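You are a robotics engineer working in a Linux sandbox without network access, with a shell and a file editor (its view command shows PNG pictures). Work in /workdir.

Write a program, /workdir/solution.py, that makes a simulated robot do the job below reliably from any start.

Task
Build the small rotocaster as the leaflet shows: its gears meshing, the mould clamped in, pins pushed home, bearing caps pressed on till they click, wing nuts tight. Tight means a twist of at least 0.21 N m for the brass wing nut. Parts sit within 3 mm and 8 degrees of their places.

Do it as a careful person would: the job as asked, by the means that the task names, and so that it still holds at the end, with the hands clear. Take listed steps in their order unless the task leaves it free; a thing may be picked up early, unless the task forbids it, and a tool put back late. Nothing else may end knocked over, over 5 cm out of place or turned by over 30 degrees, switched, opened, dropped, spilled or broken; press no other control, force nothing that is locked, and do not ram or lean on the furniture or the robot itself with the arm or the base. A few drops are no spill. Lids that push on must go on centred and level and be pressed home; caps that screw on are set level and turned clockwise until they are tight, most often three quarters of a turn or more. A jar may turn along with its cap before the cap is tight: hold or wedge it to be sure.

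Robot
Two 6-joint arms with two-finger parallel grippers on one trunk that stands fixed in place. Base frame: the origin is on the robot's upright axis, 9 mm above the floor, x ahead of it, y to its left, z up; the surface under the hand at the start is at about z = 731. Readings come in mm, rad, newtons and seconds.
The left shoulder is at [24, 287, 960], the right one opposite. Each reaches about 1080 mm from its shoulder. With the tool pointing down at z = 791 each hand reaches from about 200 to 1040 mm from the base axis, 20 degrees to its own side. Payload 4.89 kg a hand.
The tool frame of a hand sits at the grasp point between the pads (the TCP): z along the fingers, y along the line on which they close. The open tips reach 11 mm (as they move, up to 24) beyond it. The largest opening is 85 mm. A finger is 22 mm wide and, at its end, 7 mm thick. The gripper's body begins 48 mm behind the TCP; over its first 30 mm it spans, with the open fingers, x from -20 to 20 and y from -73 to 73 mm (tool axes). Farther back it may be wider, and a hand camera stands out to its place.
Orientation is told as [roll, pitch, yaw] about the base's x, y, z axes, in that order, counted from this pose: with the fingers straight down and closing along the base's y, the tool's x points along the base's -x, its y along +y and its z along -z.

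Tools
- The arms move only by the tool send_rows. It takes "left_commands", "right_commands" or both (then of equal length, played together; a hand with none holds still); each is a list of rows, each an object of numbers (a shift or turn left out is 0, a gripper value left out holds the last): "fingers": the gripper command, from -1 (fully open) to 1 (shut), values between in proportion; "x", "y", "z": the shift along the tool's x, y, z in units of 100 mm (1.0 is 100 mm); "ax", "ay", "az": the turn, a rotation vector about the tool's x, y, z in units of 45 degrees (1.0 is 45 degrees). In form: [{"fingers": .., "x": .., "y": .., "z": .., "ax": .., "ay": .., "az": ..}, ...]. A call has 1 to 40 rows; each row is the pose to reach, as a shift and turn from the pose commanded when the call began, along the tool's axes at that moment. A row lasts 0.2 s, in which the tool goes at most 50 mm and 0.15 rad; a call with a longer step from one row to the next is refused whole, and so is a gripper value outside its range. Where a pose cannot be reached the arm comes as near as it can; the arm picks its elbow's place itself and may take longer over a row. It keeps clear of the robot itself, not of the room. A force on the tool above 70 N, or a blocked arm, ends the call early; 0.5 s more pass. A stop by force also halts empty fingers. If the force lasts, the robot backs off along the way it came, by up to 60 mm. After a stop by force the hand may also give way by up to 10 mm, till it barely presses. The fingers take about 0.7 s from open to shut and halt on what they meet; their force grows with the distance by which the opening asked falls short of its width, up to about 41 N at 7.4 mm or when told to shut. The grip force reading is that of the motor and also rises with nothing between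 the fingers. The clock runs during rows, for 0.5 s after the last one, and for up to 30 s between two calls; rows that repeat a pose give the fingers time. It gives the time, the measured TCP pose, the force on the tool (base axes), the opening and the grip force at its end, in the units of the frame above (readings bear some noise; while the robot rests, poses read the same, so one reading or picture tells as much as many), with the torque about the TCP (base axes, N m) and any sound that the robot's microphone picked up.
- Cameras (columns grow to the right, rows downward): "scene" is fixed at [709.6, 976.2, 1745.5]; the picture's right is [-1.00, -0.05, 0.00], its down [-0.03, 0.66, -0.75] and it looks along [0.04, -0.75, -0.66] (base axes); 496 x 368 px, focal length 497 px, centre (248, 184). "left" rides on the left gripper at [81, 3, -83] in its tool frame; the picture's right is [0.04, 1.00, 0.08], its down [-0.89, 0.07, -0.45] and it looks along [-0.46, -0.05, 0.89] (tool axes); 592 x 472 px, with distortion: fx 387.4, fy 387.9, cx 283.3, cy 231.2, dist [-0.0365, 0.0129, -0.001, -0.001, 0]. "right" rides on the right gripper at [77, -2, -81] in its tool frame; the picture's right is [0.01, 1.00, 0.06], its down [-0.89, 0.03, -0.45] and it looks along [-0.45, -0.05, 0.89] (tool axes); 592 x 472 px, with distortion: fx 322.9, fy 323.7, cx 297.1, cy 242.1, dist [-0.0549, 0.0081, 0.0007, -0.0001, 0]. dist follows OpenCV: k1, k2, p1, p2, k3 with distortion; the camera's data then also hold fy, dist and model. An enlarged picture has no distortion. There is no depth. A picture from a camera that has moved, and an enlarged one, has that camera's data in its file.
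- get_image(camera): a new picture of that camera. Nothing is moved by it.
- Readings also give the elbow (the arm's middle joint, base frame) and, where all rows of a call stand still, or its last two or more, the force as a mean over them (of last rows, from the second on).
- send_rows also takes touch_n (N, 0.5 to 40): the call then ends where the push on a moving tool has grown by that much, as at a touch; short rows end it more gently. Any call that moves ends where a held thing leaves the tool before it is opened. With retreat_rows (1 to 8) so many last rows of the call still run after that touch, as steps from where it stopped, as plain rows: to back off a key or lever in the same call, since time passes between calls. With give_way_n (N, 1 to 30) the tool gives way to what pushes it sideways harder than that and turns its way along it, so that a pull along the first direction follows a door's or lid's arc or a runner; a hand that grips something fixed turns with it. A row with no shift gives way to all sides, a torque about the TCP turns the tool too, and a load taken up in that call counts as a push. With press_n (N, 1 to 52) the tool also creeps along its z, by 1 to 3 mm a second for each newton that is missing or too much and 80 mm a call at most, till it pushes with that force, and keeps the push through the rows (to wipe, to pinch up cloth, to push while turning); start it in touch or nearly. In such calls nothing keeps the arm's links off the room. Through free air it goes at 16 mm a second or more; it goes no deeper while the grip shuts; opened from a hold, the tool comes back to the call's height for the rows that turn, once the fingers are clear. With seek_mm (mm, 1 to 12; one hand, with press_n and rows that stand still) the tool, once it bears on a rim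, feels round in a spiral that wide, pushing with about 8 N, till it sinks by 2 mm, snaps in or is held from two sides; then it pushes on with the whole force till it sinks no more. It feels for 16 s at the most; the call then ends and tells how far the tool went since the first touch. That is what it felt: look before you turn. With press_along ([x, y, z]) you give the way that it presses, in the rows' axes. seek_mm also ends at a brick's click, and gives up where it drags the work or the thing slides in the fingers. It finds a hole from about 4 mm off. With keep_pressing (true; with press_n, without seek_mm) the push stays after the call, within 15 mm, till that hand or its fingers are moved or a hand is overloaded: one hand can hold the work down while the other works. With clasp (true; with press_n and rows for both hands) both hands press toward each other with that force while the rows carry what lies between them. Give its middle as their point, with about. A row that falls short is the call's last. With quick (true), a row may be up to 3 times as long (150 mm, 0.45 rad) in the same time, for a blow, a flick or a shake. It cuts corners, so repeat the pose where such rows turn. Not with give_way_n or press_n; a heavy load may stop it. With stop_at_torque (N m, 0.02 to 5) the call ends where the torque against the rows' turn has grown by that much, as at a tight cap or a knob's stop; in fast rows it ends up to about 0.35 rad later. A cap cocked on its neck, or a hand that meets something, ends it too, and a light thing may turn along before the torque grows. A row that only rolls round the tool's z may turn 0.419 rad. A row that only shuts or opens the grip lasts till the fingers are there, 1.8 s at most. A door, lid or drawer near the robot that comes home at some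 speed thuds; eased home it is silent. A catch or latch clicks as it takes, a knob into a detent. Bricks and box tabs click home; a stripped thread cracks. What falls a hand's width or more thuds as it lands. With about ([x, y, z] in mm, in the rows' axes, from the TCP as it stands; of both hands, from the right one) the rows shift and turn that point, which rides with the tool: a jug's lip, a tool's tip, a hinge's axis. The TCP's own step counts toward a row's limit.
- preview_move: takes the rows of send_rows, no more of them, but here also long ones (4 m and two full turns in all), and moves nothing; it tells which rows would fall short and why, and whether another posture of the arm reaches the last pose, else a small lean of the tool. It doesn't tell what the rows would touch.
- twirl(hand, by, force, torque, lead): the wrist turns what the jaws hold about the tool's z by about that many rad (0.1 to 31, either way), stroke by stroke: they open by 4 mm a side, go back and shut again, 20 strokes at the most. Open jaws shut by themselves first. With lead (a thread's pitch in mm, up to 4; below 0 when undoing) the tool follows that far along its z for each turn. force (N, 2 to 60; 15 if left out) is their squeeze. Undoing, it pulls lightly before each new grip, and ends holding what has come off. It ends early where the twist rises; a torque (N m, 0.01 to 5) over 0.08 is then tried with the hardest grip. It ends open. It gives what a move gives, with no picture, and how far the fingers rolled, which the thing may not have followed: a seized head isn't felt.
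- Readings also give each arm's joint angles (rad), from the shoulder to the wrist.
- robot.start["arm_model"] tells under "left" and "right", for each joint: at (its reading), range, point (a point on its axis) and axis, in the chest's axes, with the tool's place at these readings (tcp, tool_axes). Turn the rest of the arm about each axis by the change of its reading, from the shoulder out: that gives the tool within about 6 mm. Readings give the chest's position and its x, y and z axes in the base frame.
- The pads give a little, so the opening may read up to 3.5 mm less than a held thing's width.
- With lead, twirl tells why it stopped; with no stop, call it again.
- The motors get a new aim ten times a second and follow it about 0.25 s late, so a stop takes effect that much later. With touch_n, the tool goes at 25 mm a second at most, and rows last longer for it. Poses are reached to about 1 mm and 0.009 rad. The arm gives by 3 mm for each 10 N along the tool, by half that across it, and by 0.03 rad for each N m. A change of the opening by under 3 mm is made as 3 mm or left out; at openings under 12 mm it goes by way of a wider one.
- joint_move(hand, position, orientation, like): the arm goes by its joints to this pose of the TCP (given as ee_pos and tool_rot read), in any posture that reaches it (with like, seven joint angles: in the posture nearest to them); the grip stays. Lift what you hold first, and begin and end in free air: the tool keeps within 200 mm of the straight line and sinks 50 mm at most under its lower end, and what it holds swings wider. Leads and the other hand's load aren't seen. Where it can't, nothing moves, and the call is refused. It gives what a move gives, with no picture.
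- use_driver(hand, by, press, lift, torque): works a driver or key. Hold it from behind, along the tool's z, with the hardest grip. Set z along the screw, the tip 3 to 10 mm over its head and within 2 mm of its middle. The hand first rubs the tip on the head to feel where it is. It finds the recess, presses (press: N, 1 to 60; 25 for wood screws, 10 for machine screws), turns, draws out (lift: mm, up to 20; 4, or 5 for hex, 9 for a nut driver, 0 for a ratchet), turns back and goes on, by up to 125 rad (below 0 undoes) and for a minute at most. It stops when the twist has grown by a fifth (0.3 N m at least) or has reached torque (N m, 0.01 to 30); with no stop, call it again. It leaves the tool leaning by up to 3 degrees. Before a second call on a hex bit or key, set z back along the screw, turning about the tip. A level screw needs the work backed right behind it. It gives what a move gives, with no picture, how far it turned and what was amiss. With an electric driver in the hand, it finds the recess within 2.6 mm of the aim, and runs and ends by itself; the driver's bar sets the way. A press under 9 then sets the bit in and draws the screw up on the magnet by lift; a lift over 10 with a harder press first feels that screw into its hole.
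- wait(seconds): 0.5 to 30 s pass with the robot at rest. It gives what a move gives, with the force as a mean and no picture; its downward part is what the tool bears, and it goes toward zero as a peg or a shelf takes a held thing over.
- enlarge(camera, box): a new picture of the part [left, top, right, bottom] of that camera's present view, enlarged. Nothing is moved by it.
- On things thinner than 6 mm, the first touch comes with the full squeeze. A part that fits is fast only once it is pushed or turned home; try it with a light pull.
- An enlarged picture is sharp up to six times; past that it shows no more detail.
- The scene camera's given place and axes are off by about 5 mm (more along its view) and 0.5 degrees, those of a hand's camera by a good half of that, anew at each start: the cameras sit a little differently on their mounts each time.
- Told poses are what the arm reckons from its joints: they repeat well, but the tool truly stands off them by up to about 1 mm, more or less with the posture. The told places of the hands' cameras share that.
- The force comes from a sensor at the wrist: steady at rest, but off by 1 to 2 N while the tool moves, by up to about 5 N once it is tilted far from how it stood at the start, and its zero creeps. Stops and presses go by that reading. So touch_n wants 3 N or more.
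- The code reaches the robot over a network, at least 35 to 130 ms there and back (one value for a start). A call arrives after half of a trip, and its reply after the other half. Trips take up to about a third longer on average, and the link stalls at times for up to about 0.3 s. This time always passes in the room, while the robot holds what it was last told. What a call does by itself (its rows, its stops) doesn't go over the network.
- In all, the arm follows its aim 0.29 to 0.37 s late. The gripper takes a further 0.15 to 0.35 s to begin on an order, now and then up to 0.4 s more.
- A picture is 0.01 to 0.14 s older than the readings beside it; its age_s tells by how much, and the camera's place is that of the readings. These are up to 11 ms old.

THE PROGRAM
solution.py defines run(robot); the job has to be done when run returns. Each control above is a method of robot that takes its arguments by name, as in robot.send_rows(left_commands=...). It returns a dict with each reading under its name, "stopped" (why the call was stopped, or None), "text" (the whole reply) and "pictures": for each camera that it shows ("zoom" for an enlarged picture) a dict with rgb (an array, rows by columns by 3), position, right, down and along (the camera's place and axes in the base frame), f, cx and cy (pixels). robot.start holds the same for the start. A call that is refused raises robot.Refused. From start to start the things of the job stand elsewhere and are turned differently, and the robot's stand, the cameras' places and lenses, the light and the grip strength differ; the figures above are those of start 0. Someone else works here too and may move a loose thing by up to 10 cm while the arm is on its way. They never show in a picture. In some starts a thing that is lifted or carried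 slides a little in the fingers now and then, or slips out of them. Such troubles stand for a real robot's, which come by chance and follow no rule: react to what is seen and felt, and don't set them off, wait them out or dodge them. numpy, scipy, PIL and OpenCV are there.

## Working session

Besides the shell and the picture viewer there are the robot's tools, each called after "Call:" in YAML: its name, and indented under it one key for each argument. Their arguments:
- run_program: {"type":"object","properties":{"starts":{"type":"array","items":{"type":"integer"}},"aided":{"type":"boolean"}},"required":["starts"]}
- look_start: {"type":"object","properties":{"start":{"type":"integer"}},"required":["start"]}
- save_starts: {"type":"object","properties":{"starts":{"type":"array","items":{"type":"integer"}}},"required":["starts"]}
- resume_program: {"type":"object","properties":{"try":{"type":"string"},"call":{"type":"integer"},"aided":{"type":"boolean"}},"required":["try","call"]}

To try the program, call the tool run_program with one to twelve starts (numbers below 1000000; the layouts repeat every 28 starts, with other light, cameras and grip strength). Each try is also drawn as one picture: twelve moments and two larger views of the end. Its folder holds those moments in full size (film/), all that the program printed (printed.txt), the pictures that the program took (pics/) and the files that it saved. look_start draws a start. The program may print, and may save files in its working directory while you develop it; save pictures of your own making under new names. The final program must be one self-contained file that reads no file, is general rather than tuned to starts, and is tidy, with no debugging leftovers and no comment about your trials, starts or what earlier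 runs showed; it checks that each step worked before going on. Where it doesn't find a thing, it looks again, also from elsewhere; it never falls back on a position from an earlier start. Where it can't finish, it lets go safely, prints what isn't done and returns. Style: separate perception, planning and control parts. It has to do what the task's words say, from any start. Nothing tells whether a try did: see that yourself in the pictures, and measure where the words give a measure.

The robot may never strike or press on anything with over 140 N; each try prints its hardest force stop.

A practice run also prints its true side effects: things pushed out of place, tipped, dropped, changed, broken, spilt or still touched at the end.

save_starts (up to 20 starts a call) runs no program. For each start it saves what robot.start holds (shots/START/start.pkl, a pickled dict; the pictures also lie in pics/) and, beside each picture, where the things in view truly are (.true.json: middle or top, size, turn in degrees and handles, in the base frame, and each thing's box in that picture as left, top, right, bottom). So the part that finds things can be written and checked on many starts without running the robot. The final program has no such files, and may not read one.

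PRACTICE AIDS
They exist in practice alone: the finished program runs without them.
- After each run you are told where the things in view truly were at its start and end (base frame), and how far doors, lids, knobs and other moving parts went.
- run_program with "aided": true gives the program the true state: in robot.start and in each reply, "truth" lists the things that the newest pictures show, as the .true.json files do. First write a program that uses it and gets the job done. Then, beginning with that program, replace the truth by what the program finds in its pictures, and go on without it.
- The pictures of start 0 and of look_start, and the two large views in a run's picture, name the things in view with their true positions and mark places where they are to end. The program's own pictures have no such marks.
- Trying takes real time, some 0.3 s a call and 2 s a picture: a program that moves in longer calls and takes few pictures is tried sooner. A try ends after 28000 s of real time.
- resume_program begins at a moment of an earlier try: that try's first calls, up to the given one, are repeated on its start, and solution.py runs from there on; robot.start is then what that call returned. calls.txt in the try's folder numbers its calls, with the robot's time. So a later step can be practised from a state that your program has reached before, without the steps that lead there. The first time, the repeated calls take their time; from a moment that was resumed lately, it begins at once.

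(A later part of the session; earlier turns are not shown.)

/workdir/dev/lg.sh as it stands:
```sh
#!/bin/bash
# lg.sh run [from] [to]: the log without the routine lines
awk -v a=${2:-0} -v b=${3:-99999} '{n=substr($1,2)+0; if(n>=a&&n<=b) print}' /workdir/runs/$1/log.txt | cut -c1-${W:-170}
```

Call:
resume_program:
  try: "026_start72"
  call: 313

```text
start 72: the program ran to its end; ended at 721 s after 49 calls; force stops 0; side effects: none; picture: runs/029_start72/film.png
truly, at the start (base frame, mm): caster base middle [960.0, -136.0, 773.0], turned 94.0 degrees; caster upright middle [816.0, -429.0, 806.0], turned 166.0 degrees; locking pin middle [695.0, -18.0, 756.0], turned -98.0 degrees; loading rest middle [955.0, -433.0, 798.0], turned 20.0 degrees; caster upright middle [785.0, -179.0, 806.0], turned 3.0 degrees; locking pin middle [655.0, -11.0, 756.0], turned -95.0 degrees; loading rest middle [888.0, -391.0, 798.0], turned -15.0 degrees; outer frame middle [857.0, 207.0, 763.0], turned -11.0 degrees; inner frame middle [723.0, -371.0, 781.0], turned -2.0 degrees; trial mould middle [907.0, -587.0, 769.0], turned 96.0 degrees; clamp bar middle [713.0, -179.0, 753.0], turned 28.0 degrees; caster crank middle [804.0, 360.0, 758.0], turned 68.0 degrees; long bearing cap middle [771.0, 11.0, 755.0], turned 94.0 degrees; long bearing cap middle [747.0, -84.0, 755.0], turned -135.0 degrees; short bearing cap middle [641.0, -114.0, 755.0], turned 104.0 degrees; short bearing cap middle [661.0, -191.0, 755.0], turned -82.0 degrees
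truly, at the end (base frame, mm): caster base middle [788.0, -100.0, 773.0], turned 89.0 degrees; caster upright middle [786.0, -234.0, 825.0], turned -91.0 degrees; locking pin middle [789.0, 48.0, 784.0], turned 172.0 degrees; loading rest middle [789.0, -53.0, 807.0], turned 89.0 degrees; caster upright middle [790.0, 35.0, 825.0], turned 89.0 degrees; locking pin middle [785.0, -248.0, 784.0], turned 6.0 degrees; loading rest middle [627.0, -468.0, 756.0], turned 180.0 degrees; outer frame middle [860.0, 225.0, 763.0], turned 150.0 degrees; inner frame middle [786.0, -600.0, 781.0], turned -120.0 degrees; trial mould middle [907.0, -587.0, 769.0], turned 96.0 degrees; clamp bar middle [685.0, 125.0, 753.0], turned 60.0 degrees; caster crank middle [804.0, 360.0, 758.0], turned 68.0 degrees; long bearing cap middle [660.0, 275.0, 755.0], turned 180.0 degrees; long bearing cap middle [735.0, -500.0, 755.0], turned 120.0 degrees; short bearing cap middle [641.0, -114.0, 755.0], turned 104.0 degrees; short bearing cap middle [661.0, -191.0, 755.0], turned -82.0 degrees
Stopped: the right arm was stopped on its way: out of reach.
Not done: fit the rest, fit the outer frame, fit the long cap, fit the long cap, fit the inner frame, fit the short cap, fit the short cap, fit the mould, fit the clamp bar, fit the wing nut, fit the wing nut, tighten a wing nut, tighten a wing nut, fit the crank, check the machine.
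calls 362 t 720 real 116 setbacks 3
```

```bash
cd /workdir && W=550 dev/lg.sh 029_start72 335 | grep -v -E "review|machine|==|measure" | head -30
```

```text
[336] confirm rest 0.95
[341] wiped [ 0.4   0.02  0.    0.   -0.01 -0.  ] [2.  0.4 7.7]
[350] spot rest 0.74 1.61 [ 626.99 -468.65  755.7 ]
[356] stray rest 0.84 1.47 [ 626.86 -468.53    8.51] [-1.  0. -0.] True
[356] no route right 18.0 18.0 [ 520.27 -465.21  755.59]
[357] SHORT left_ee_pos: [468.6, 558.7, 1077.7] left_tool_rot: [0.004, -0.003, -0.001] left_joint angles: [-0.642, -0.185, 0.0, 1.906, 1.724, 1.571, -0.646] right_ee_pos: [598.8, -519.1, 964.2] right_tool_rot: [-1.558, 0.002, 1.543] right_joint angles: [-0.745, 0.792, 0.0, 2.41, 4.758, 0.853, -1.583] right hand out of reach, approached as far as the arm can: row 38 (row 38: joint 4 at its end (1 is at the shoulder); short by 23.0 mm and 0.017 rad)
[357] SETBACK the right arm was stopped on its way: out of reach
[359] no route right 18.0 18.0 [ 520.27 -465.21  755.59]
[361] SHORT left_ee_pos: [468.7, 558.7, 1077.6] left_tool_rot: [0.004, -0.002, -0.001] left_joint angles: [-0.642, -0.185, 0.0, 1.906, 1.724, 1.573, -0.646] right_ee_pos: [588.1, -577.9, 951.4] right_tool_rot: [1.566, -0.004, -1.6] right_joint angles: [-0.911, 0.838, 0.0, 2.36, 4.761, 0.689, 1.562] right hand out of reach, approached as far as the arm can: row 1 (row 1: joint 4 at its end (1 is at the shoulder); short by 28.0 mm and 0.0 rad)
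[361] SETBACK the right arm was stopped on its way: out of reach
```

```bash
cd /workdir && ls src dev && wc -l src/*.py && cat src/30_body.py
```

```text
dev:
__pycache__
build.py
cad0.py
cad1.py
cad2.py
cal1.py
cal2.py
col1.py
col2.py
collect1.py
collect2.py
dbg.py
det1.py
det2.py
ed.py
g1.py
ins.py
lg.sh
lib.py
mini.py
mont.py
o1.py
pc.py
plan1.py
qs.py
rv.py
sol.sh
st1.py
survey_sol.py
sv.py
t1.py
t2.py
t3.py
top.py
truth.py
vs.py

src:
00_head.py
10_geometry.py
20_kit.py
30_body.py
40_views.py
45_search.py
46_strays.py
48_world.py
50_planning.py
55_grasps.py
57_steps.py
60_control.py
65_looking.py
70_skills.py
80_job.py
    19 src/00_head.py
   298 src/10_geometry.py
   252 src/20_kit.py
    90 src/30_body.py
   234 src/40_views.py
   331 src/45_search.py
   144 src/46_strays.py
   226 src/48_world.py
   162 src/50_planning.py
   383 src/55_grasps.py
   130 src/57_steps.py
   208 src/60_control.py
   104 src/65_looking.py
   327 src/70_skills.py
   115 src/80_job.py
  3023 total
# ======================================================================================================================
# The robot's body
# ======================================================================================================================

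HANDS = {"left": 1, "right": -1}
WIDEST = 85.2
UPPER_ARM, FOREARM, WRIST_OFFSET, WRIST_LINK, HAND_LENGTH = 425, 392, 134, 100, 242
ROLL_LIMIT = 2.97


def tip_reach(width):
    """How far the finger tips reach beyond the TCP at an opening."""
    return np.sqrt(57.5 ** 2 - (width / 2 - 5.6) ** 2) - 33.5


def finger_link(side, start, end, breadth, thickness):
    start, end = (np.array([0, side * y, z]) for y, z in (start, end))
    along = unit(end - start)
    return Solid((start + end) / 2, np.c_[X, cross(along, X), along],
                 np.array([breadth, thickness, norm(end - start) + thickness / 2]) / 2, "black")


@lru_cache(maxsize=None)
def gripper_boxes(width):
    """The gripper at a whole-numbered opening, in the tool's frame."""
    tip, pad = tip_reach(width), width / 2
    knuckle = (57.6 + 0.072 * width, -61 - 0.3 * width)
    return Boxes.of(both_sides(lambda s: [
        box(22, (s * pad, s * (pad + 7.5)), (tip - 37.5, tip)),
        box(15, (s * (pad + 7), s * (pad + 14)), (tip - 42, tip - 5.5)),
        box(27, (s * (pad + 2), s * (pad + 33)), (tip - 57, tip - 41)),
        finger_link(s, (13.2, -77), (pad + 7.6, tip - 44), 39, 12),
        finger_link(s, (pad + 26.5, tip - 50), knuckle, 27, 12),
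        finger_link(s, (30, -84), knuckle, 27, 14)]) + [
        box(40, 48, (-62, -48)), box((-34, 34), 84, (-100, -60)), box(76, 76, (-150, -100)),
        box((-58, -30), 38, (-121, -81)), box((68, 106), 38, (-116, -74)), box((30, 90), 24, (-135, -95))])


def tool_down(position, roll=0.0, pitch=0.0, yaw=0.0):
    """The tool's pose for angles as the robot tells them."""
    return pose(position, turn(yaw * Z) @ turn(pitch * Y) @ turn(roll * X) @ np.diag([-1.0, 1, -1]))


class ArmModel:
    """The kinematics of one arm, with its elbow up. Its methods but links take one pose or an array of them."""

    def __init__(self, hand, start):
        self.side = HANDS[hand]
        self.root = np.add(start["chest position"], start["arm_model"][hand]["point"][0])

    def _wrist(self, position, pointing):
        """The wrist, the arm's heading, its sideways direction and the fifth axis, shortened near the singularity."""
        wrist = position - HAND_LENGTH * pointing - self.root
        swing = np.arcsin(WRIST_OFFSET / np.maximum(norm(wrist[..., :2]), WRIST_OFFSET))
        angle = (np.arctan2(wrist[..., 1], wrist[..., 0]) + self.side * swing)[..., None]
        ahead, aside = np.cos(angle) * X + np.sin(angle) * Y, np.cos(angle) * Y - np.sin(angle) * X
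        return wrist, ahead, aside, cross(pointing, aside)

    def tool(self, position, pointing, roll):
        """The tool's pose that points a given way with a given roll of the last joint."""
        back = -unit(self._wrist(position, pointing)[3])
        return pose(position, np.stack([back, cross(pointing, back), pointing], 1) @ turn(roll * Z))

    def roll(self, tool):
        fifth = self._wrist(tool[..., :3, 3], tool[..., :3, 2])[3]
        return np.arctan2(dot(tool[..., :3, 1], fifth), -dot(tool[..., :3, 0], fifth))

    def slack(self, tool):
        """How much farther the arm could stretch; below zero where it can't take the pose."""
        pointing = tool[..., :3, 2]
        wrist, ahead, _, fifth = self._wrist(tool[..., :3, 3], pointing)
        bend = wrist - WRIST_LINK * unit(fifth)
        span = np.hypot(dot(bend, ahead), bend[..., 2])
        sound = ((norm(fifth) > 0.45) & (dot(unit(fifth), Z) > -0.8) & (pointing[..., 2] < 0.04) & (span > 260)
                 & (dot(bend, ahead) > 130) & (np.abs(self.roll(tool)) < ROLL_LIMIT))
        return np.where(sound, UPPER_ARM + FOREARM - 6 - span, -np.inf)

    def links(self, tool):
        pointing = tool[:3, 2]
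        wrist, ahead, aside, fifth = self._wrist(tool[:3, 3], pointing)
        inward = -self.side * aside
        bend = wrist - WRIST_LINK * unit(fifth) - WRIST_OFFSET * inward
        rise = np.arctan2(bend[2], bend @ ahead) + np.arccos(
            min(1, (UPPER_ARM ** 2 + bend @ bend - FOREARM ** 2) / (2 * UPPER_ARM * norm(bend))))
        elbow = UPPER_ARM * (np.cos(rise) * ahead + np.sin(rise) * Z)
        ends = self.root + np.array([
            (138 * inward, elbow + 138 * inward), (elbow + 160 * inward, elbow), (elbow, bend),
            (bend - 20 * inward, bend + WRIST_OFFSET * inward), (wrist - 125 * unit(fifth), wrist),
            (wrist - 25 * pointing, wrist + 80 * pointing)])
        return Boxes.capsules(ends[:, 0], ends[:, 1], (62, 62, 48, 44, 44, 44))
```

```bash
cd /workdir && cat src/57_steps.py
```

```text
# ======================================================================================================================
# Planning: the order of the transfers, and the machine's site
# ======================================================================================================================

def parts_in(world, room):
    return sorted((part for part in world.loose() if part.boxes.gap(room, 2) < 0), key=lambda part: -part.shape.radius)


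def parts_in_the_way(world):
    """The parts that the base would come too near to on its way to the site, and nearer than it is."""
    swept, taken = swept_room(world.base, world.site), working_room(world.base, with_hands=False)
    return [part for part in parts_in(world, swept) if part.boxes.gap(swept, 2) < part.boxes.gap(taken, 2) - 1.5]


def lanes_to_edge(world, board):
    """Yields ways to draw a flat board till its top juts over the table's edge: (cost, first stop, room, blockers)."""
    edge, fixed = world.table.edge, world.obstacles(world.loose(), with_table=False)
    (x, y, z), foot = apply(inverse(edge), board.centre), -board.pose[:3, 2] @ edge[:3, :3]
    spin = -np.arctan2(foot[1], foot[0]) * Z
    for aside, bend in itertools.product(range(-480, 481, 40), (0, 0.4, 1)):
        goal = nudged(board.pose, np.r_[edge[:3, :3] @ (18 - x, aside, 0), spin], board.centre)
        stop = nudged(board.pose, np.r_[aside * edge[:3, 1], bend * spin], board.centre) if bend * aside else goal
        frames = [*poses_on_the_way(board.pose, stop), *poses_on_the_way(stop, goal), goal]
        lane = [replace(board.shape.boxes, radii=board.shape.boxes.radii + min(4 * count, 12)).moved(frame)
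                for count, frame in enumerate(frames)]
        if (Boxes.join(lane).gap(fixed, 1) > (-2 if z < 20 else -14) and abs(goal[1, 3]) < 560
                and world.table.room_at(apply(edge, np.array([[120, y + aside, 0]]))) > 100):
            blockers = [part for part in parts_in(world, Boxes.join(lane)) if part is not board]
            yield len(lane) / 8 + sum(1 + (part.shape.radius / 70) ** 2 for part in blockers), stop, lane, blockers


def transfers_to_edge(world, arms, board):
    """Yields transfers that get a board that lies flat on toward the table's edge, where its faces can be gripped."""
    for _, stop, lane, blockers in sorted(lanes_to_edge(world, board), key=lambda entry: entry[0])[:8]:
        world.lane = lane
        transfer = (next(filter(None, (transfer_aside(world, arms, part) for part in blockers)), None) if blockers
                    else pressed_transfer(world, arms, board, stop))
        world.lane = []
        yield transfer


def freeing_transfers(world, arms, parts, seat=None):
    """Yields transfers that take one of the parts to a free spot, or else one of their neighbours."""
    yield from (transfer_aside(world, arms, part, seat) for part in parts)
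    yield from (transfer_over(world, arms, part) for part in parts if not part.is_upright)
    for board in (part for part in parts if part.name == "rest" and abs(part.pose[2, 0]) > 0.9):
        yield from transfers_to_edge(world, arms, board)
    for other in sorted(world.loose(), key=lambda other: other.shape.radius):
        if other not in parts and any(other.boxes.gap(part.boxes) < 15 for part in parts):
            yield transfer_aside(world, arms, other)
    yield from (transfer_over(world, arms, part) for part in parts if part.is_upright)


def tidying_transfers(world, arms, seat):
    """Yields transfers for the parts that are in the way of the work, or would get out of reach."""
    stranded = (part for part in world.loose() if part.name != seat.name and not stays_in_reach(world, arms, part))
    for part in itertools.chain(parts_in(world, working_room(world.base)), stranded):
        if world.moved.count(part.name) < 3 * part.kind.count and not world.has_gone_in(part):
            yield transfer_aside(world, arms, part) or not part.is_upright and transfer_over(world, arms, part)


def transfers_for(world, arms, seat):
    """Yields transfers that get the work on toward filling a seat, the best first; None for each that is impossible."""
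    way_to_site = 0 if world.built else norm(world.base.corners - world.base.at(world.site).corners).max()
    if way_to_site > 25:
        if blockers := parts_in_the_way(world):
            yield from freeing_transfers(world, arms, blockers)
        else:
            yield level_transfer(world, arms, world.base, world.site)
        if way_to_site > 70:
            return
    world.site = world.base.pose
    started = [part for part in world.loose(seat.name) if seat.guides(part, world.host(seat))]
    parts = started or [part for part in world.loose(seat.name) if not world.has_gone_in(part)]
    direct = min(filter(None, (transfer_to_seat(world, arms, part, seat) for part in parts)),
                 key=lambda transfer: transfer.cost, default=None)
    yield from (transfer for transfer in tidying_transfers(world, arms, seat)
                if not (transfer and direct and transfer.part is direct.part))
    yield direct
    if not started:
        yield from freeing_transfers(world, arms, parts, seat)


def next_transfer(world, arms, seat):
    return next(filter(None, transfers_for(world, arms, seat)), None)


def rehearse(world, arms, site):
    """Goes through the job in the mind, with the base drawn to a site, and tells what it costs."""
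    world, cost = copy.deepcopy(world), 0
    world.site = site
    for seat in SEATS:
        while seat not in world.built and world.loose(seat.name) and world.host(seat):
            transfer = next_transfer(world, arms, seat)
            if not transfer or len(world.moved) > 20 or transfer.seat and seat.backing and not bracing(world, transfer):
                return 1000 * (len(SEATS) - len(world.built))
            transfer.part.pose = transfer.put.frame
            cost += transfer.cost ** 2 / 8
            if transfer.seat:
                world.built[seat] = transfer.part
            elif transfer.part is not world.base:
                world.moved.append(transfer.part.name)
                cost += 1 + (transfer.part.shape.radius / 60) ** 2
    return cost


def likely_sites(world, arms):
    """Poses for the base, the crank's end to the left, as (rough cost, unease of the arms there, pose)."""
    studs, ends = (world.scale * np.array([point, np.multiply(point, (-1, -1, 1))])
                   for point in ((0, 47, 230), (200, 0, 150)))
    for x, y, yaw in itertools.product(range(660, 881, 20), range(-250, 251, 25), range(70, 111, 5)):
        site = pose((x, y, world.floor), turn(yaw * DEG * Z))
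        slack = min(*(max(arm.model.slack(tool_down(stud)) for arm in arms) for stud in apply(site, studs)),
                    *(arm.model.slack(tool_down(end)) + 15 for arm, end in zip(arms, apply(site, ends))))
        if slack > 25 and world.table.room_at(world.base.at(site).corners) > 20:
            unease = max(0, 90 - slack) / 25 + ((y + 40) / 120) ** 2 + ((yaw - 90) / 20) ** 2
            blockers = parts_in(world, Boxes.join([swept_room(world.base, site), working_room(world.base.at(site))]))
            yield unease + sum(0.6 + (part.shape.radius / 70) ** 2 for part in blockers), unease, site


def choose_site(world, arms):
    """Rehearses the job for some unlike sites, and gives the one at which it goes best."""
    tried = []
    for _, unease, site in sorted(likely_sites(world, arms), key=lambda entry: entry[0]):
        if all(norm(world.base.at(site).corners - world.base.at(other).corners).max() > 50 for _, other in tried):
            tried.append((2 * unease + rehearse(world, arms, site), site))
            trace("site", site[:2, 3], np.arctan2(site[1, 0], site[0, 0]) / DEG, unease, tried[-1][0])
        if len(tried) > 12 or sum(cost < 1000 for cost, _ in tried) > 2:
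            break
    return min(tried, key=lambda entry: entry[0], default=(0, world.base.pose))[1]
```

```bash
cd /workdir && cat src/55_grasps.py
```

```text
# ======================================================================================================================
# Planning: grasps, and places to set parts down
# ======================================================================================================================

APPROACH, LIFT = 55.0, 30.0
TIP_ROOM = 1.3
BRACING_WIDTH = 32.0


@dataclass
class Grasps:
    """Ways to hold a part: the tool's poses in its frame, the widths held and how poor each is.

    With a skew, the hand comes turned about the upright. The closing fingers turn a narrow part into line, and hold a
    wide one between their edges.
    """
    frames: np.ndarray
    widths: np.ndarray
    costs: np.ndarray
    points: np.ndarray
    skews: np.ndarray

    def __getitem__(self, index):
        return Grasps(self.frames[index], self.widths[index], self.costs[index], self.points[index], self.skews[index])

    @property
    def skewed_widths(self):
        return self.widths / np.cos(self.skews) + 22 * np.abs(np.tan(self.skews))

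    def tools(self, frame, skewed=False):
        tools = frame @ self.frames
        if skewed:
            pivots, spins = apply(frame, self.points), turns(self.skews[..., None] * Z)
            tools[..., :3, 3] -= pivots
            tools[..., :3, :] = spins @ tools[..., :3, :]
            tools[..., :3, 3] += pivots
        return tools

    def lowest(self, frame):
        """The height of the gripper's lowest point for each grasp on a part at the frame."""
        tools = self.tools(frame)
        heights = tools[:, 2, 3].copy()
        for width in np.unique(self.widths):
            corners = gripper_boxes(round(width)).corners.reshape(-1, 3)
            heights[self.widths == width] += (tools[self.widths == width, 2, :3] @ corners.T).min(1)
        return heights


@lru_cache(maxsize=None)
def all_grasps(name, scale, skews, offsets):
    pinches = {}
    for pinch, same in itertools.product(KIT[name].pinches, Part(name, scale, np.eye(4)).same_poses(np.eye(4))):
        point, axis = apply(same, np.multiply(pinch.point, scale)), same[:3, :3] @ pinch.axis
        pinches[tuple(np.r_[point, np.abs(axis)].round(1))] = replace(pinch, point=point, axis=axis)
    rows = []
    for pinch, side, angle in itertools.product(pinches.values(), SIDES, range(0, 360, 10)):
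        closing = side * pinch.axis
        pointing = turn(angle * DEG * closing) @ frame_along(closing)[:, 0]
        axes = np.stack([cross(closing, pointing), closing, pointing], 1)
        depths, width = [depth for depth in (11, 8, 6, 4, 2, 0, -2.5) if depth >= pinch.depth], pinch.width * scale
        for depth, skew, offset in itertools.product(depths, skews, offsets):
            rows.append((pose(pinch.point + axes @ (offset, 0, depth - tip_reach(width)), axes), width,
                         pinch.cost + (11 - depth + abs(offset)) / 6 + (9 + width / 6) * abs(skew),
                         pinch.point, skew))
    return Grasps(*map(np.array, zip(*rows)))


def grasps_of(part, skews=(0.0,), offsets=(0,)):
    return all_grasps(part.name, round(part.scale, 4), skews, offsets)


@dataclass
class Station:
    """A grasp at work in one place: the part's pose, the tool's, the opening for coming and going, and its cost."""
    frame: np.ndarray
    tool: np.ndarray
    opening: float
    cost: float


@dataclass
class Transfer:
    """How an arm takes a part and where it puts it: into a seat, or else aside. It may be pressed on, not gripped."""
    arm: object
    part: Part
    grasp: Grasps
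    pick: Station
    put: Station
    seat: Seat = None
    is_pressed: bool = False

    @property
    def cost(self):
        return self.grasp.costs + self.pick.cost + self.put.cost


@dataclass
class Place:
    """A pose at which an arm is to take or leave a part, which leaves or comes by the lead.

    The hand needs so much room there, may lean and roll so far, and hold widths in a range. A lasting place must
    still be within reach once the whole machine stands. A part that is drawn there passes other poses first.
    """
    world: World
    arm: object
    part: Part
    frame: np.ndarray
    lead: np.ndarray
    is_pick: bool = False
    is_lasting: bool = False
    room: float = 2.5
    lean: float = 1.61
    roll: float = np.pi
    widths: tuple = (0, WIDEST)
    passes: tuple = ()

    @cached_property
    def obstacles(self):
        to_come = [working_room(self.world.base.at(self.world.site), with_hands=False)] * self.is_lasting
        return Boxes.join([self.world.obstacles([self.part], with_table=False), *to_come])

    def costs(self, grasps):
        """What each grasp costs here, by the arm's reach and the table alone."""
        model, tools = self.arm.model, grasps.tools(self.frame, self.is_pick)
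        led = tools.copy()
        led[:, :3, 3] += self.lead
        tips = inverse(self.world.table.edge) @ backed_off(tools, -tip_reach(10))
        off_table = self.world.works_at_edge & (tips[:, 0, 3] < -10) & (tips[:, 0, 2] > 0.9)
        sound = ((off_table | (grasps.lowest(self.frame) > self.world.floor + TIP_ROOM)) & (model.slack(led) > 0)
                 & (model.slack(backed_off(tools, APPROACH)) > 0) & (-tools[:, 2, 2] > np.cos(self.lean) - 1e-3)
                 & (model.roll(tools) < self.roll) & (grasps.widths == np.clip(grasps.widths, *self.widths)))
        return np.where(sound, strain(model, tools) + self.arm.dislike(tools), np.inf)

    def station(self, grasp, cost):
        """The grasp at work here, or None where there is no room for it."""
        tool, own = grasp.tools(self.frame, self.is_pick), self.part.at(self.frame).boxes
        if gripper_boxes(round(grasp.widths + 3)).moved(grasp.frames).gap(self.part.shape.boxes, 2) < 0.5:
            return None
        if gripper_boxes(round(grasp.widths)).moved(tool).gap(self.obstacles, 2) < 0.3:
            return None
        is_skewed = self.is_pick and grasp.skews != 0
        if is_skewed and self.part.at(tool @ inverse(grasp.frames)).boxes.gap(self.obstacles, 6) < 5:
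            return None
        if any(self.arm.body(frame @ grasp.frames, grasp.widths).gap(self.obstacles, 12) < 10 for frame in self.passes):
            return None
        for spare in (18, 11, 6, 4):
            opening = spare + (grasp.skewed_widths if is_skewed else grasp.widths)
            if opening > WIDEST or gripper_boxes(round(opening)).moved(tool).gap(own, 3) < 1.5:
                continue
            if all(self.arm.body(at, opening).gap(self.obstacles, 5) > self.room for at in (
                    tool, backed_off(tool, APPROACH / 2), backed_off(tool, APPROACH), shifted(tool, self.lead))):
                return Station(self.frame, tool, opening, cost)
        return None

    def best(self, grasps, most):
        """The cheapest grasps that have room here, one for each way of pointing, with their stations."""
        costs, chosen = self.costs(grasps), {}
        for k in np.argsort(costs + grasps.costs)[:min(np.isfinite(costs).sum(), 1500)]:
            key = tuple(np.r_[grasps.frames[k, :3, 1:3].ravel(), grasps.skews[k]].round(2))
            if len(chosen) < most and key not in chosen and (station := self.station(grasps[k], costs[k])):
                chosen[key] = k, station
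        return grasps[[k for k, _ in chosen.values()]], [station for _, station in chosen.values()]


def pick_place(world, arm, part, is_lasting=False):
    return Place(world, arm, part, part.pose, LIFT * Z, is_pick=True, is_lasting=is_lasting)


def standing_grasps(part, skews=(0.0,)):
    """The grasps with which the part can stand upright on the table."""
    grasps = grasps_of(part, skews)
    return grasps[grasps.lowest(laid_down(part, np.eye(3), np.zeros(3)).pose) > TIP_ROOM]


def stays_in_reach(world, arms, part):
    """Whether the part can still be taken once the whole machine stands."""
    return any(pick_place(world, arm, part, is_lasting=True).best(grasps_of(part), 1)[1] for arm in arms)


def seat_places(world, arm, part, seat):
    host = world.host(seat)
    if seat.backing and seat.direction(host)[1] * arm.model.side > 0:
        return []
    lead = -seat.direction(host) * (seat.depth + 20)
    limits = {"lean": 0.05, "roll": -1.8, "widths": (10, 20)} if seat.name == "wing nut" else {"lean": 1.0}
    return [Place(world, arm, part, frame, lead, room=1.2, **limits) for frame in seat.poses(part, host)]


def cheapest_transfer(pairs, grasps, seat=None, limit=7.5, tries=700):
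    """The cheapest transfer among pairs of places to pick from and to put at, or None."""
    part = pairs[0][0].part
    costs = np.array([(pick.costs(grasps), put.costs(grasps)) for pick, put in pairs])
    totals = costs.sum(1) + grasps.costs
    for index in np.argsort(totals, axis=None)[:min((totals < limit).sum(), tries)]:
        pair, k = np.unravel_index(index, totals.shape)
        pick = pairs[pair][0].station(grasps[k], costs[pair, 0, k])
        put = pick and pairs[pair][1].station(grasps[k], costs[pair, 1, k])
        if put:
            return Transfer(pairs[pair][0].arm, part, grasps[k], pick, put, seat)
    return None


def transfer_to_seat(world, arms, part, seat):
    pairs = [(pick_place(world, arm, part), put) for arm in arms for put in seat_places(world, arm, part, seat)]
    return cheapest_transfer(pairs, grasps_of(part), seat)


def poses_on_the_way(start, goal):
    shares = np.linspace(0, 1, int(norm(difference(goal, start) * np.repeat([1, 100], 3)) / 25) + 1)
    return [between(start, goal, share) for share in shares[1:]]


def level_transfer(world, arms, part, frame, grasps=None, room=2.5):
    """A transfer in which the part isn't lifted. It is held where it has furthest to go, as the rest may lag behind."""
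    pairs = [(Place(world, arm, part, part.pose, Z, room=room),
              Place(world, arm, part, frame, Z, room=room, passes=poses_on_the_way(part.pose, frame))) for arm in arms]
    grasps = grasps or grasps_of(part)
    ways = norm(apply(frame, grasps.points) - apply(part.pose, grasps.points))
    return cheapest_transfer(pairs, replace(grasps, costs=grasps.costs + (ways.max() - ways) / 40))


def pressed_transfer(world, arms, part, frame, width=62.0):
    """A transfer in which the finger tips press on the middle of a flat part and draw it along."""
    top, rows = np.r_[part.centre[:2], part.boxes.reach(Z) + 3], []
    for pitch, yaw in itertools.product((0, 0.4, -0.4, 0.8, -0.8), range(0, 360, 20)):
        tool = backed_off(tool_down(top + 11 * abs(np.sin(pitch)) * Z, 0, pitch, yaw * DEG), tip_reach(width))
        rows.append((inverse(part.pose) @ tool, width, 0.0, part.shape.centre, 0.0))
    transfer = level_transfer(world, arms, part, frame, Grasps(*map(np.array, zip(*rows))))
    return transfer and replace(transfer, is_pressed=True)


def has_room(world, arm, tool):
    """Whether the arm can take a pose without touching anything but its load."""
    return arm.model.slack(tool) > 0 and arm.body(tool).gap(world.obstacles([arm.held]), 2) > -0.5


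def way_from_under(world, arm):
    """The shortest shift along the table after which the held part can be lifted without catching on anything."""
    obstacles = world.obstacles([arm.held], with_table=False)
    load = Boxes.join([arm.held.boxes, gripper_boxes(round(arm.width)).moved(arm.tool)])
    enough = min(load.gap(obstacles, 1), -1) - 1

    def room(way):
        steps = np.r_[np.linspace(0, way, 8), np.linspace(way, way + LIFT * Z, 8)]
        return min(enough, *(load.moved(pose(step)).gap(obstacles, 1) for step in steps))

    ways = [0 * X] + [distance * turn(angle * DEG * Z)[0] for distance in (15, 35, 60) for angle in range(0, 360, 20)]
    return ways[0] if room(ways[0]) == enough else max(ways, key=room)


def bracing(world, transfer):
    """The station at which the other arm's finger tips stand right behind the seat's backing, or None."""
    arm, way = transfer.arm.other, transfer.seat.direction(world.host(transfer.seat))
    touch = apply(world.base.pose, np.multiply(transfer.seat.backing, world.scale)) + 1.5 * way
    obstacles = Boxes.join([world.obstacles([transfer.part]), transfer.arm.body(transfer.put.tool)])
    stations = []
    for lean, skew, side in itertools.product(range(20, 61, 10), (0, 10, -10, 20, -20), SIDES):
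        closing = side * turn(skew * DEG * way) @ unit(cross(Z, way))
        pointing = turn(lean * DEG * side * closing) @ cross(side * closing, way)
        tool = pose(touch - tip_reach(BRACING_WIDTH) * pointing + 11 * cross(pointing, side * closing),
                    np.stack([cross(closing, pointing), closing, pointing], 1))
        if all(arm.model.slack(at) > 0 and arm.body(at, BRACING_WIDTH).gap(obstacles, 5) > 2.5
               for at in (shifted(tool, back * way) for back in (3, 15, LIFT))):
            stations.append(Station(world.base.pose, tool, BRACING_WIDTH, strain(arm.model, tool)))
    return min(stations, key=lambda station: station.cost, default=None)


def free_spots(world, part, toward, attitude=np.eye(3), is_lasting=True):
    """Yields lists of poses at which the part can stand apart from all else, those near a point first.

    Tight spots come last. One that needn't last may lie in the room for the work, for a small part on the base.
    """
    others = Boxes.join([world.obstacles([part], with_table=False), *world.lane])
    kept_free = Boxes.join([swept_room(world.base, world.site), working_room(world.base.at(world.site))])
    places = np.array([(x, y, world.floor) for x in range(560, 1070, 25) for y in range(-900, 901, 25)])
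    crowded = world.table.covered(world.besides(part), 30)
    places = places[~crowded[tuple(world.table.grid.index(places).T)] & (world.table.room_at(places[:, None]) > 40)]
    places = [(place, others) for place in sorted(places, key=lambda place: norm(place[:2] - toward[:2]))]
    if not is_lasting and part.shape.radius < 40:
        places.insert(0, (apply(world.base.pose, 20 * world.scale * Z), world.obstacles([part, world.base], False)))
    margins = np.array([25 if attitude[2, 2] > 0.95 else 80, 28 if part.shape.radius < 110 else 15])
    for (rim, apart), (position, others) in itertools.product((margins, margins / 2), places):
        spots = [laid_down(part, turn(yaw * DEG * Z) @ attitude, position) for yaw in range(0, 360, 30)]
        spots = [spot.pose for spot in spots if world.table.room_at(spot.corners) > rim
                 and (not is_lasting or spot.boxes.gap(kept_free) > 12) and spot.boxes.gap(others) > apart]
        if spots:
            yield spots


def resting_attitude(part, grip, width):
    """The attitude nearest to upright in which a part can be let down on the table with a grip."""
    for tilt, same in itertools.product(np.linspace(0, np.pi, 37), part.same_poses(np.eye(4))):
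        closing, pointing = (same @ grip)[:3, 1:3].T
        attitude = turn(tilt * unit(cross(pointing, -Z) + 1e-3 * closing)) @ same[:3, :3]
        tool = laid_down(part, attitude, np.zeros(3)).pose @ grip
        if tool[2, 2] < -0.4 and gripper_boxes(round(width)).moved(tool).reach(-Z) < 7:
            break
    return attitude


def disorder(part, attitude):
    """How far from upright a part is in an attitude, and above all once it has fallen from there onto a face."""
    ups = np.array([frame[2, :3] for frame in part.same_poses(pose(rotation=attitude))])
    up = ups[ups[:, 2].argmax()]
    fallen = unit((unit(up / (part.shape.high - part.shape.low))) ** 5)
    return np.arccos(np.clip([up[2], fallen[2]], -1, 1)) @ (0.3, 0.7)


def resting_station(world, arm, part, grip, width):
    """A station at which the arm can let the part down as nearly upright as the grip allows, or None."""
    obstacles, opening = world.obstacles([part], with_table=False), min(WIDEST, width + 12)
    attitude, toward = resting_attitude(part, grip, width), np.r_[720, part.centre[1]]
    for spots in itertools.islice(free_spots(world, part, toward, attitude), 150):
        frame = min(spots, key=lambda spot: strain(arm.model, spot @ grip))
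        tool = frame @ grip
        tool = shifted(tool, max(0, world.floor + TIP_ROOM + arm.body(tool, opening).reach(-Z),
                                 world.floor + TIP_ROOM + arm.body(tool, width).reach(-Z)) * Z)
        if all(arm.model.slack(at) > 10 and arm.body(at, opening).gap(obstacles, 6) > 5
               for at in (tool, shifted(tool, LIFT * Z), backed_off(tool, APPROACH))):
            return Station(frame, tool, opening, 0)
    return None


def transfer_over(world, arms, part):
    """A transfer that turns a fallen part as far toward upright as one grip can, and leaves the rest to its weight."""
    options = []
    for arm in arms:
        grasps, stations = pick_place(world, arm, part).best(grasps_of(part, offsets=(0, 8, -8)), 40)
        for k, station in enumerate(stations):
            tilt = disorder(part, resting_attitude(part, grasps.frames[k], grasps.widths[k]))
            options.append((station.cost + grasps.costs[k] + 8 * tilt, arm, grasps[k], station))
    for _, arm, grasp, station in sorted(options, key=lambda option: option[0])[:5]:
        if put := resting_station(world, arm, part, grasp.frames, grasp.widths):
            return Transfer(arm, part, grasp, station, put)
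    return None


def transfer_aside(world, arms, part, seat=None):
    """A transfer to a free spot on the table: one from which the part can go to the seat, or else a handy one."""
    def choices(places, grasps, most):
        return [entry for place in places if (entry := (place.arm, *place.best(grasps, most)))[2]]

    def cheapest(entries, spot):
        options = []
        for arm, grasps, stations in entries:
            place = Place(world, arm, part, spot, LIFT * Z, is_lasting=not seat, room=4)
            options += [(cost + grasps.costs[k] + stations[k].cost, place, grasps[k], stations[k], cost)
                        for k, cost in enumerate(place.costs(grasps)) if cost < np.inf]
        for _, place, grasp, station, cost in sorted(options, key=lambda option: option[0])[:6]:
            if there := place.station(grasp, cost):
                return Transfer(place.arm, part, grasp, station, there)
        return None

    part.pose = max(part.same_poses(part.pose), key=lambda frame: frame[2, 2].round(1))
    plain, starts = standing_grasps(part), [pick_place(world, arm, part) for arm in arms]
    picks = choices(starts, plain, 60) or choices(starts, standing_grasps(part, (-0.25, 0.25, -0.5, 0.5)), 60)
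    sequels = seat and choices([place for arm in arms for place in seat_places(world, arm, part, seat)], plain, 20)
    if not picks or seat and not sequels:
        return None
    best, least = None, np.inf
    toward = np.r_[700, 0] if seat else np.r_[min(part.centre[0], 750), part.centre[1]]
    for count, spots in enumerate(free_spots(world, part, toward, is_lasting=not seat)):
        for spot in spots:
            first = cheapest(picks, spot)
            second = first and first.cost < least and (cheapest(sequels, spot) if seat else first.put)
            if second and first.cost + second.cost + count / 20 < least:
                best, least = first, first.cost + second.cost + count / 20
        if least < 4 + count / 3:
            break
    return best


def working_room(base, with_hands=True):
    """The room that the machine takes up, with that of the hands at work on its ends."""
    solids = [box(356, 206, (0, 250)), box(356, 256, (90, 250))]
    if with_hands:
        solids += [box(440, 90, (26, 70)), box(520, 60, (26, 70)), box(540, 110, (70, 110)), box(590, 190, (110, 250))]
    boxes = Boxes.of(solids)
    return replace(boxes, centres=boxes.centres * base.scale, halves=boxes.halves * base.scale).moved(base.pose)


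def swept_room(base, site):
    return Boxes.join([working_room(base.at(between(base.pose, site, share)), False) for share in np.linspace(0, 1, 5)])
```

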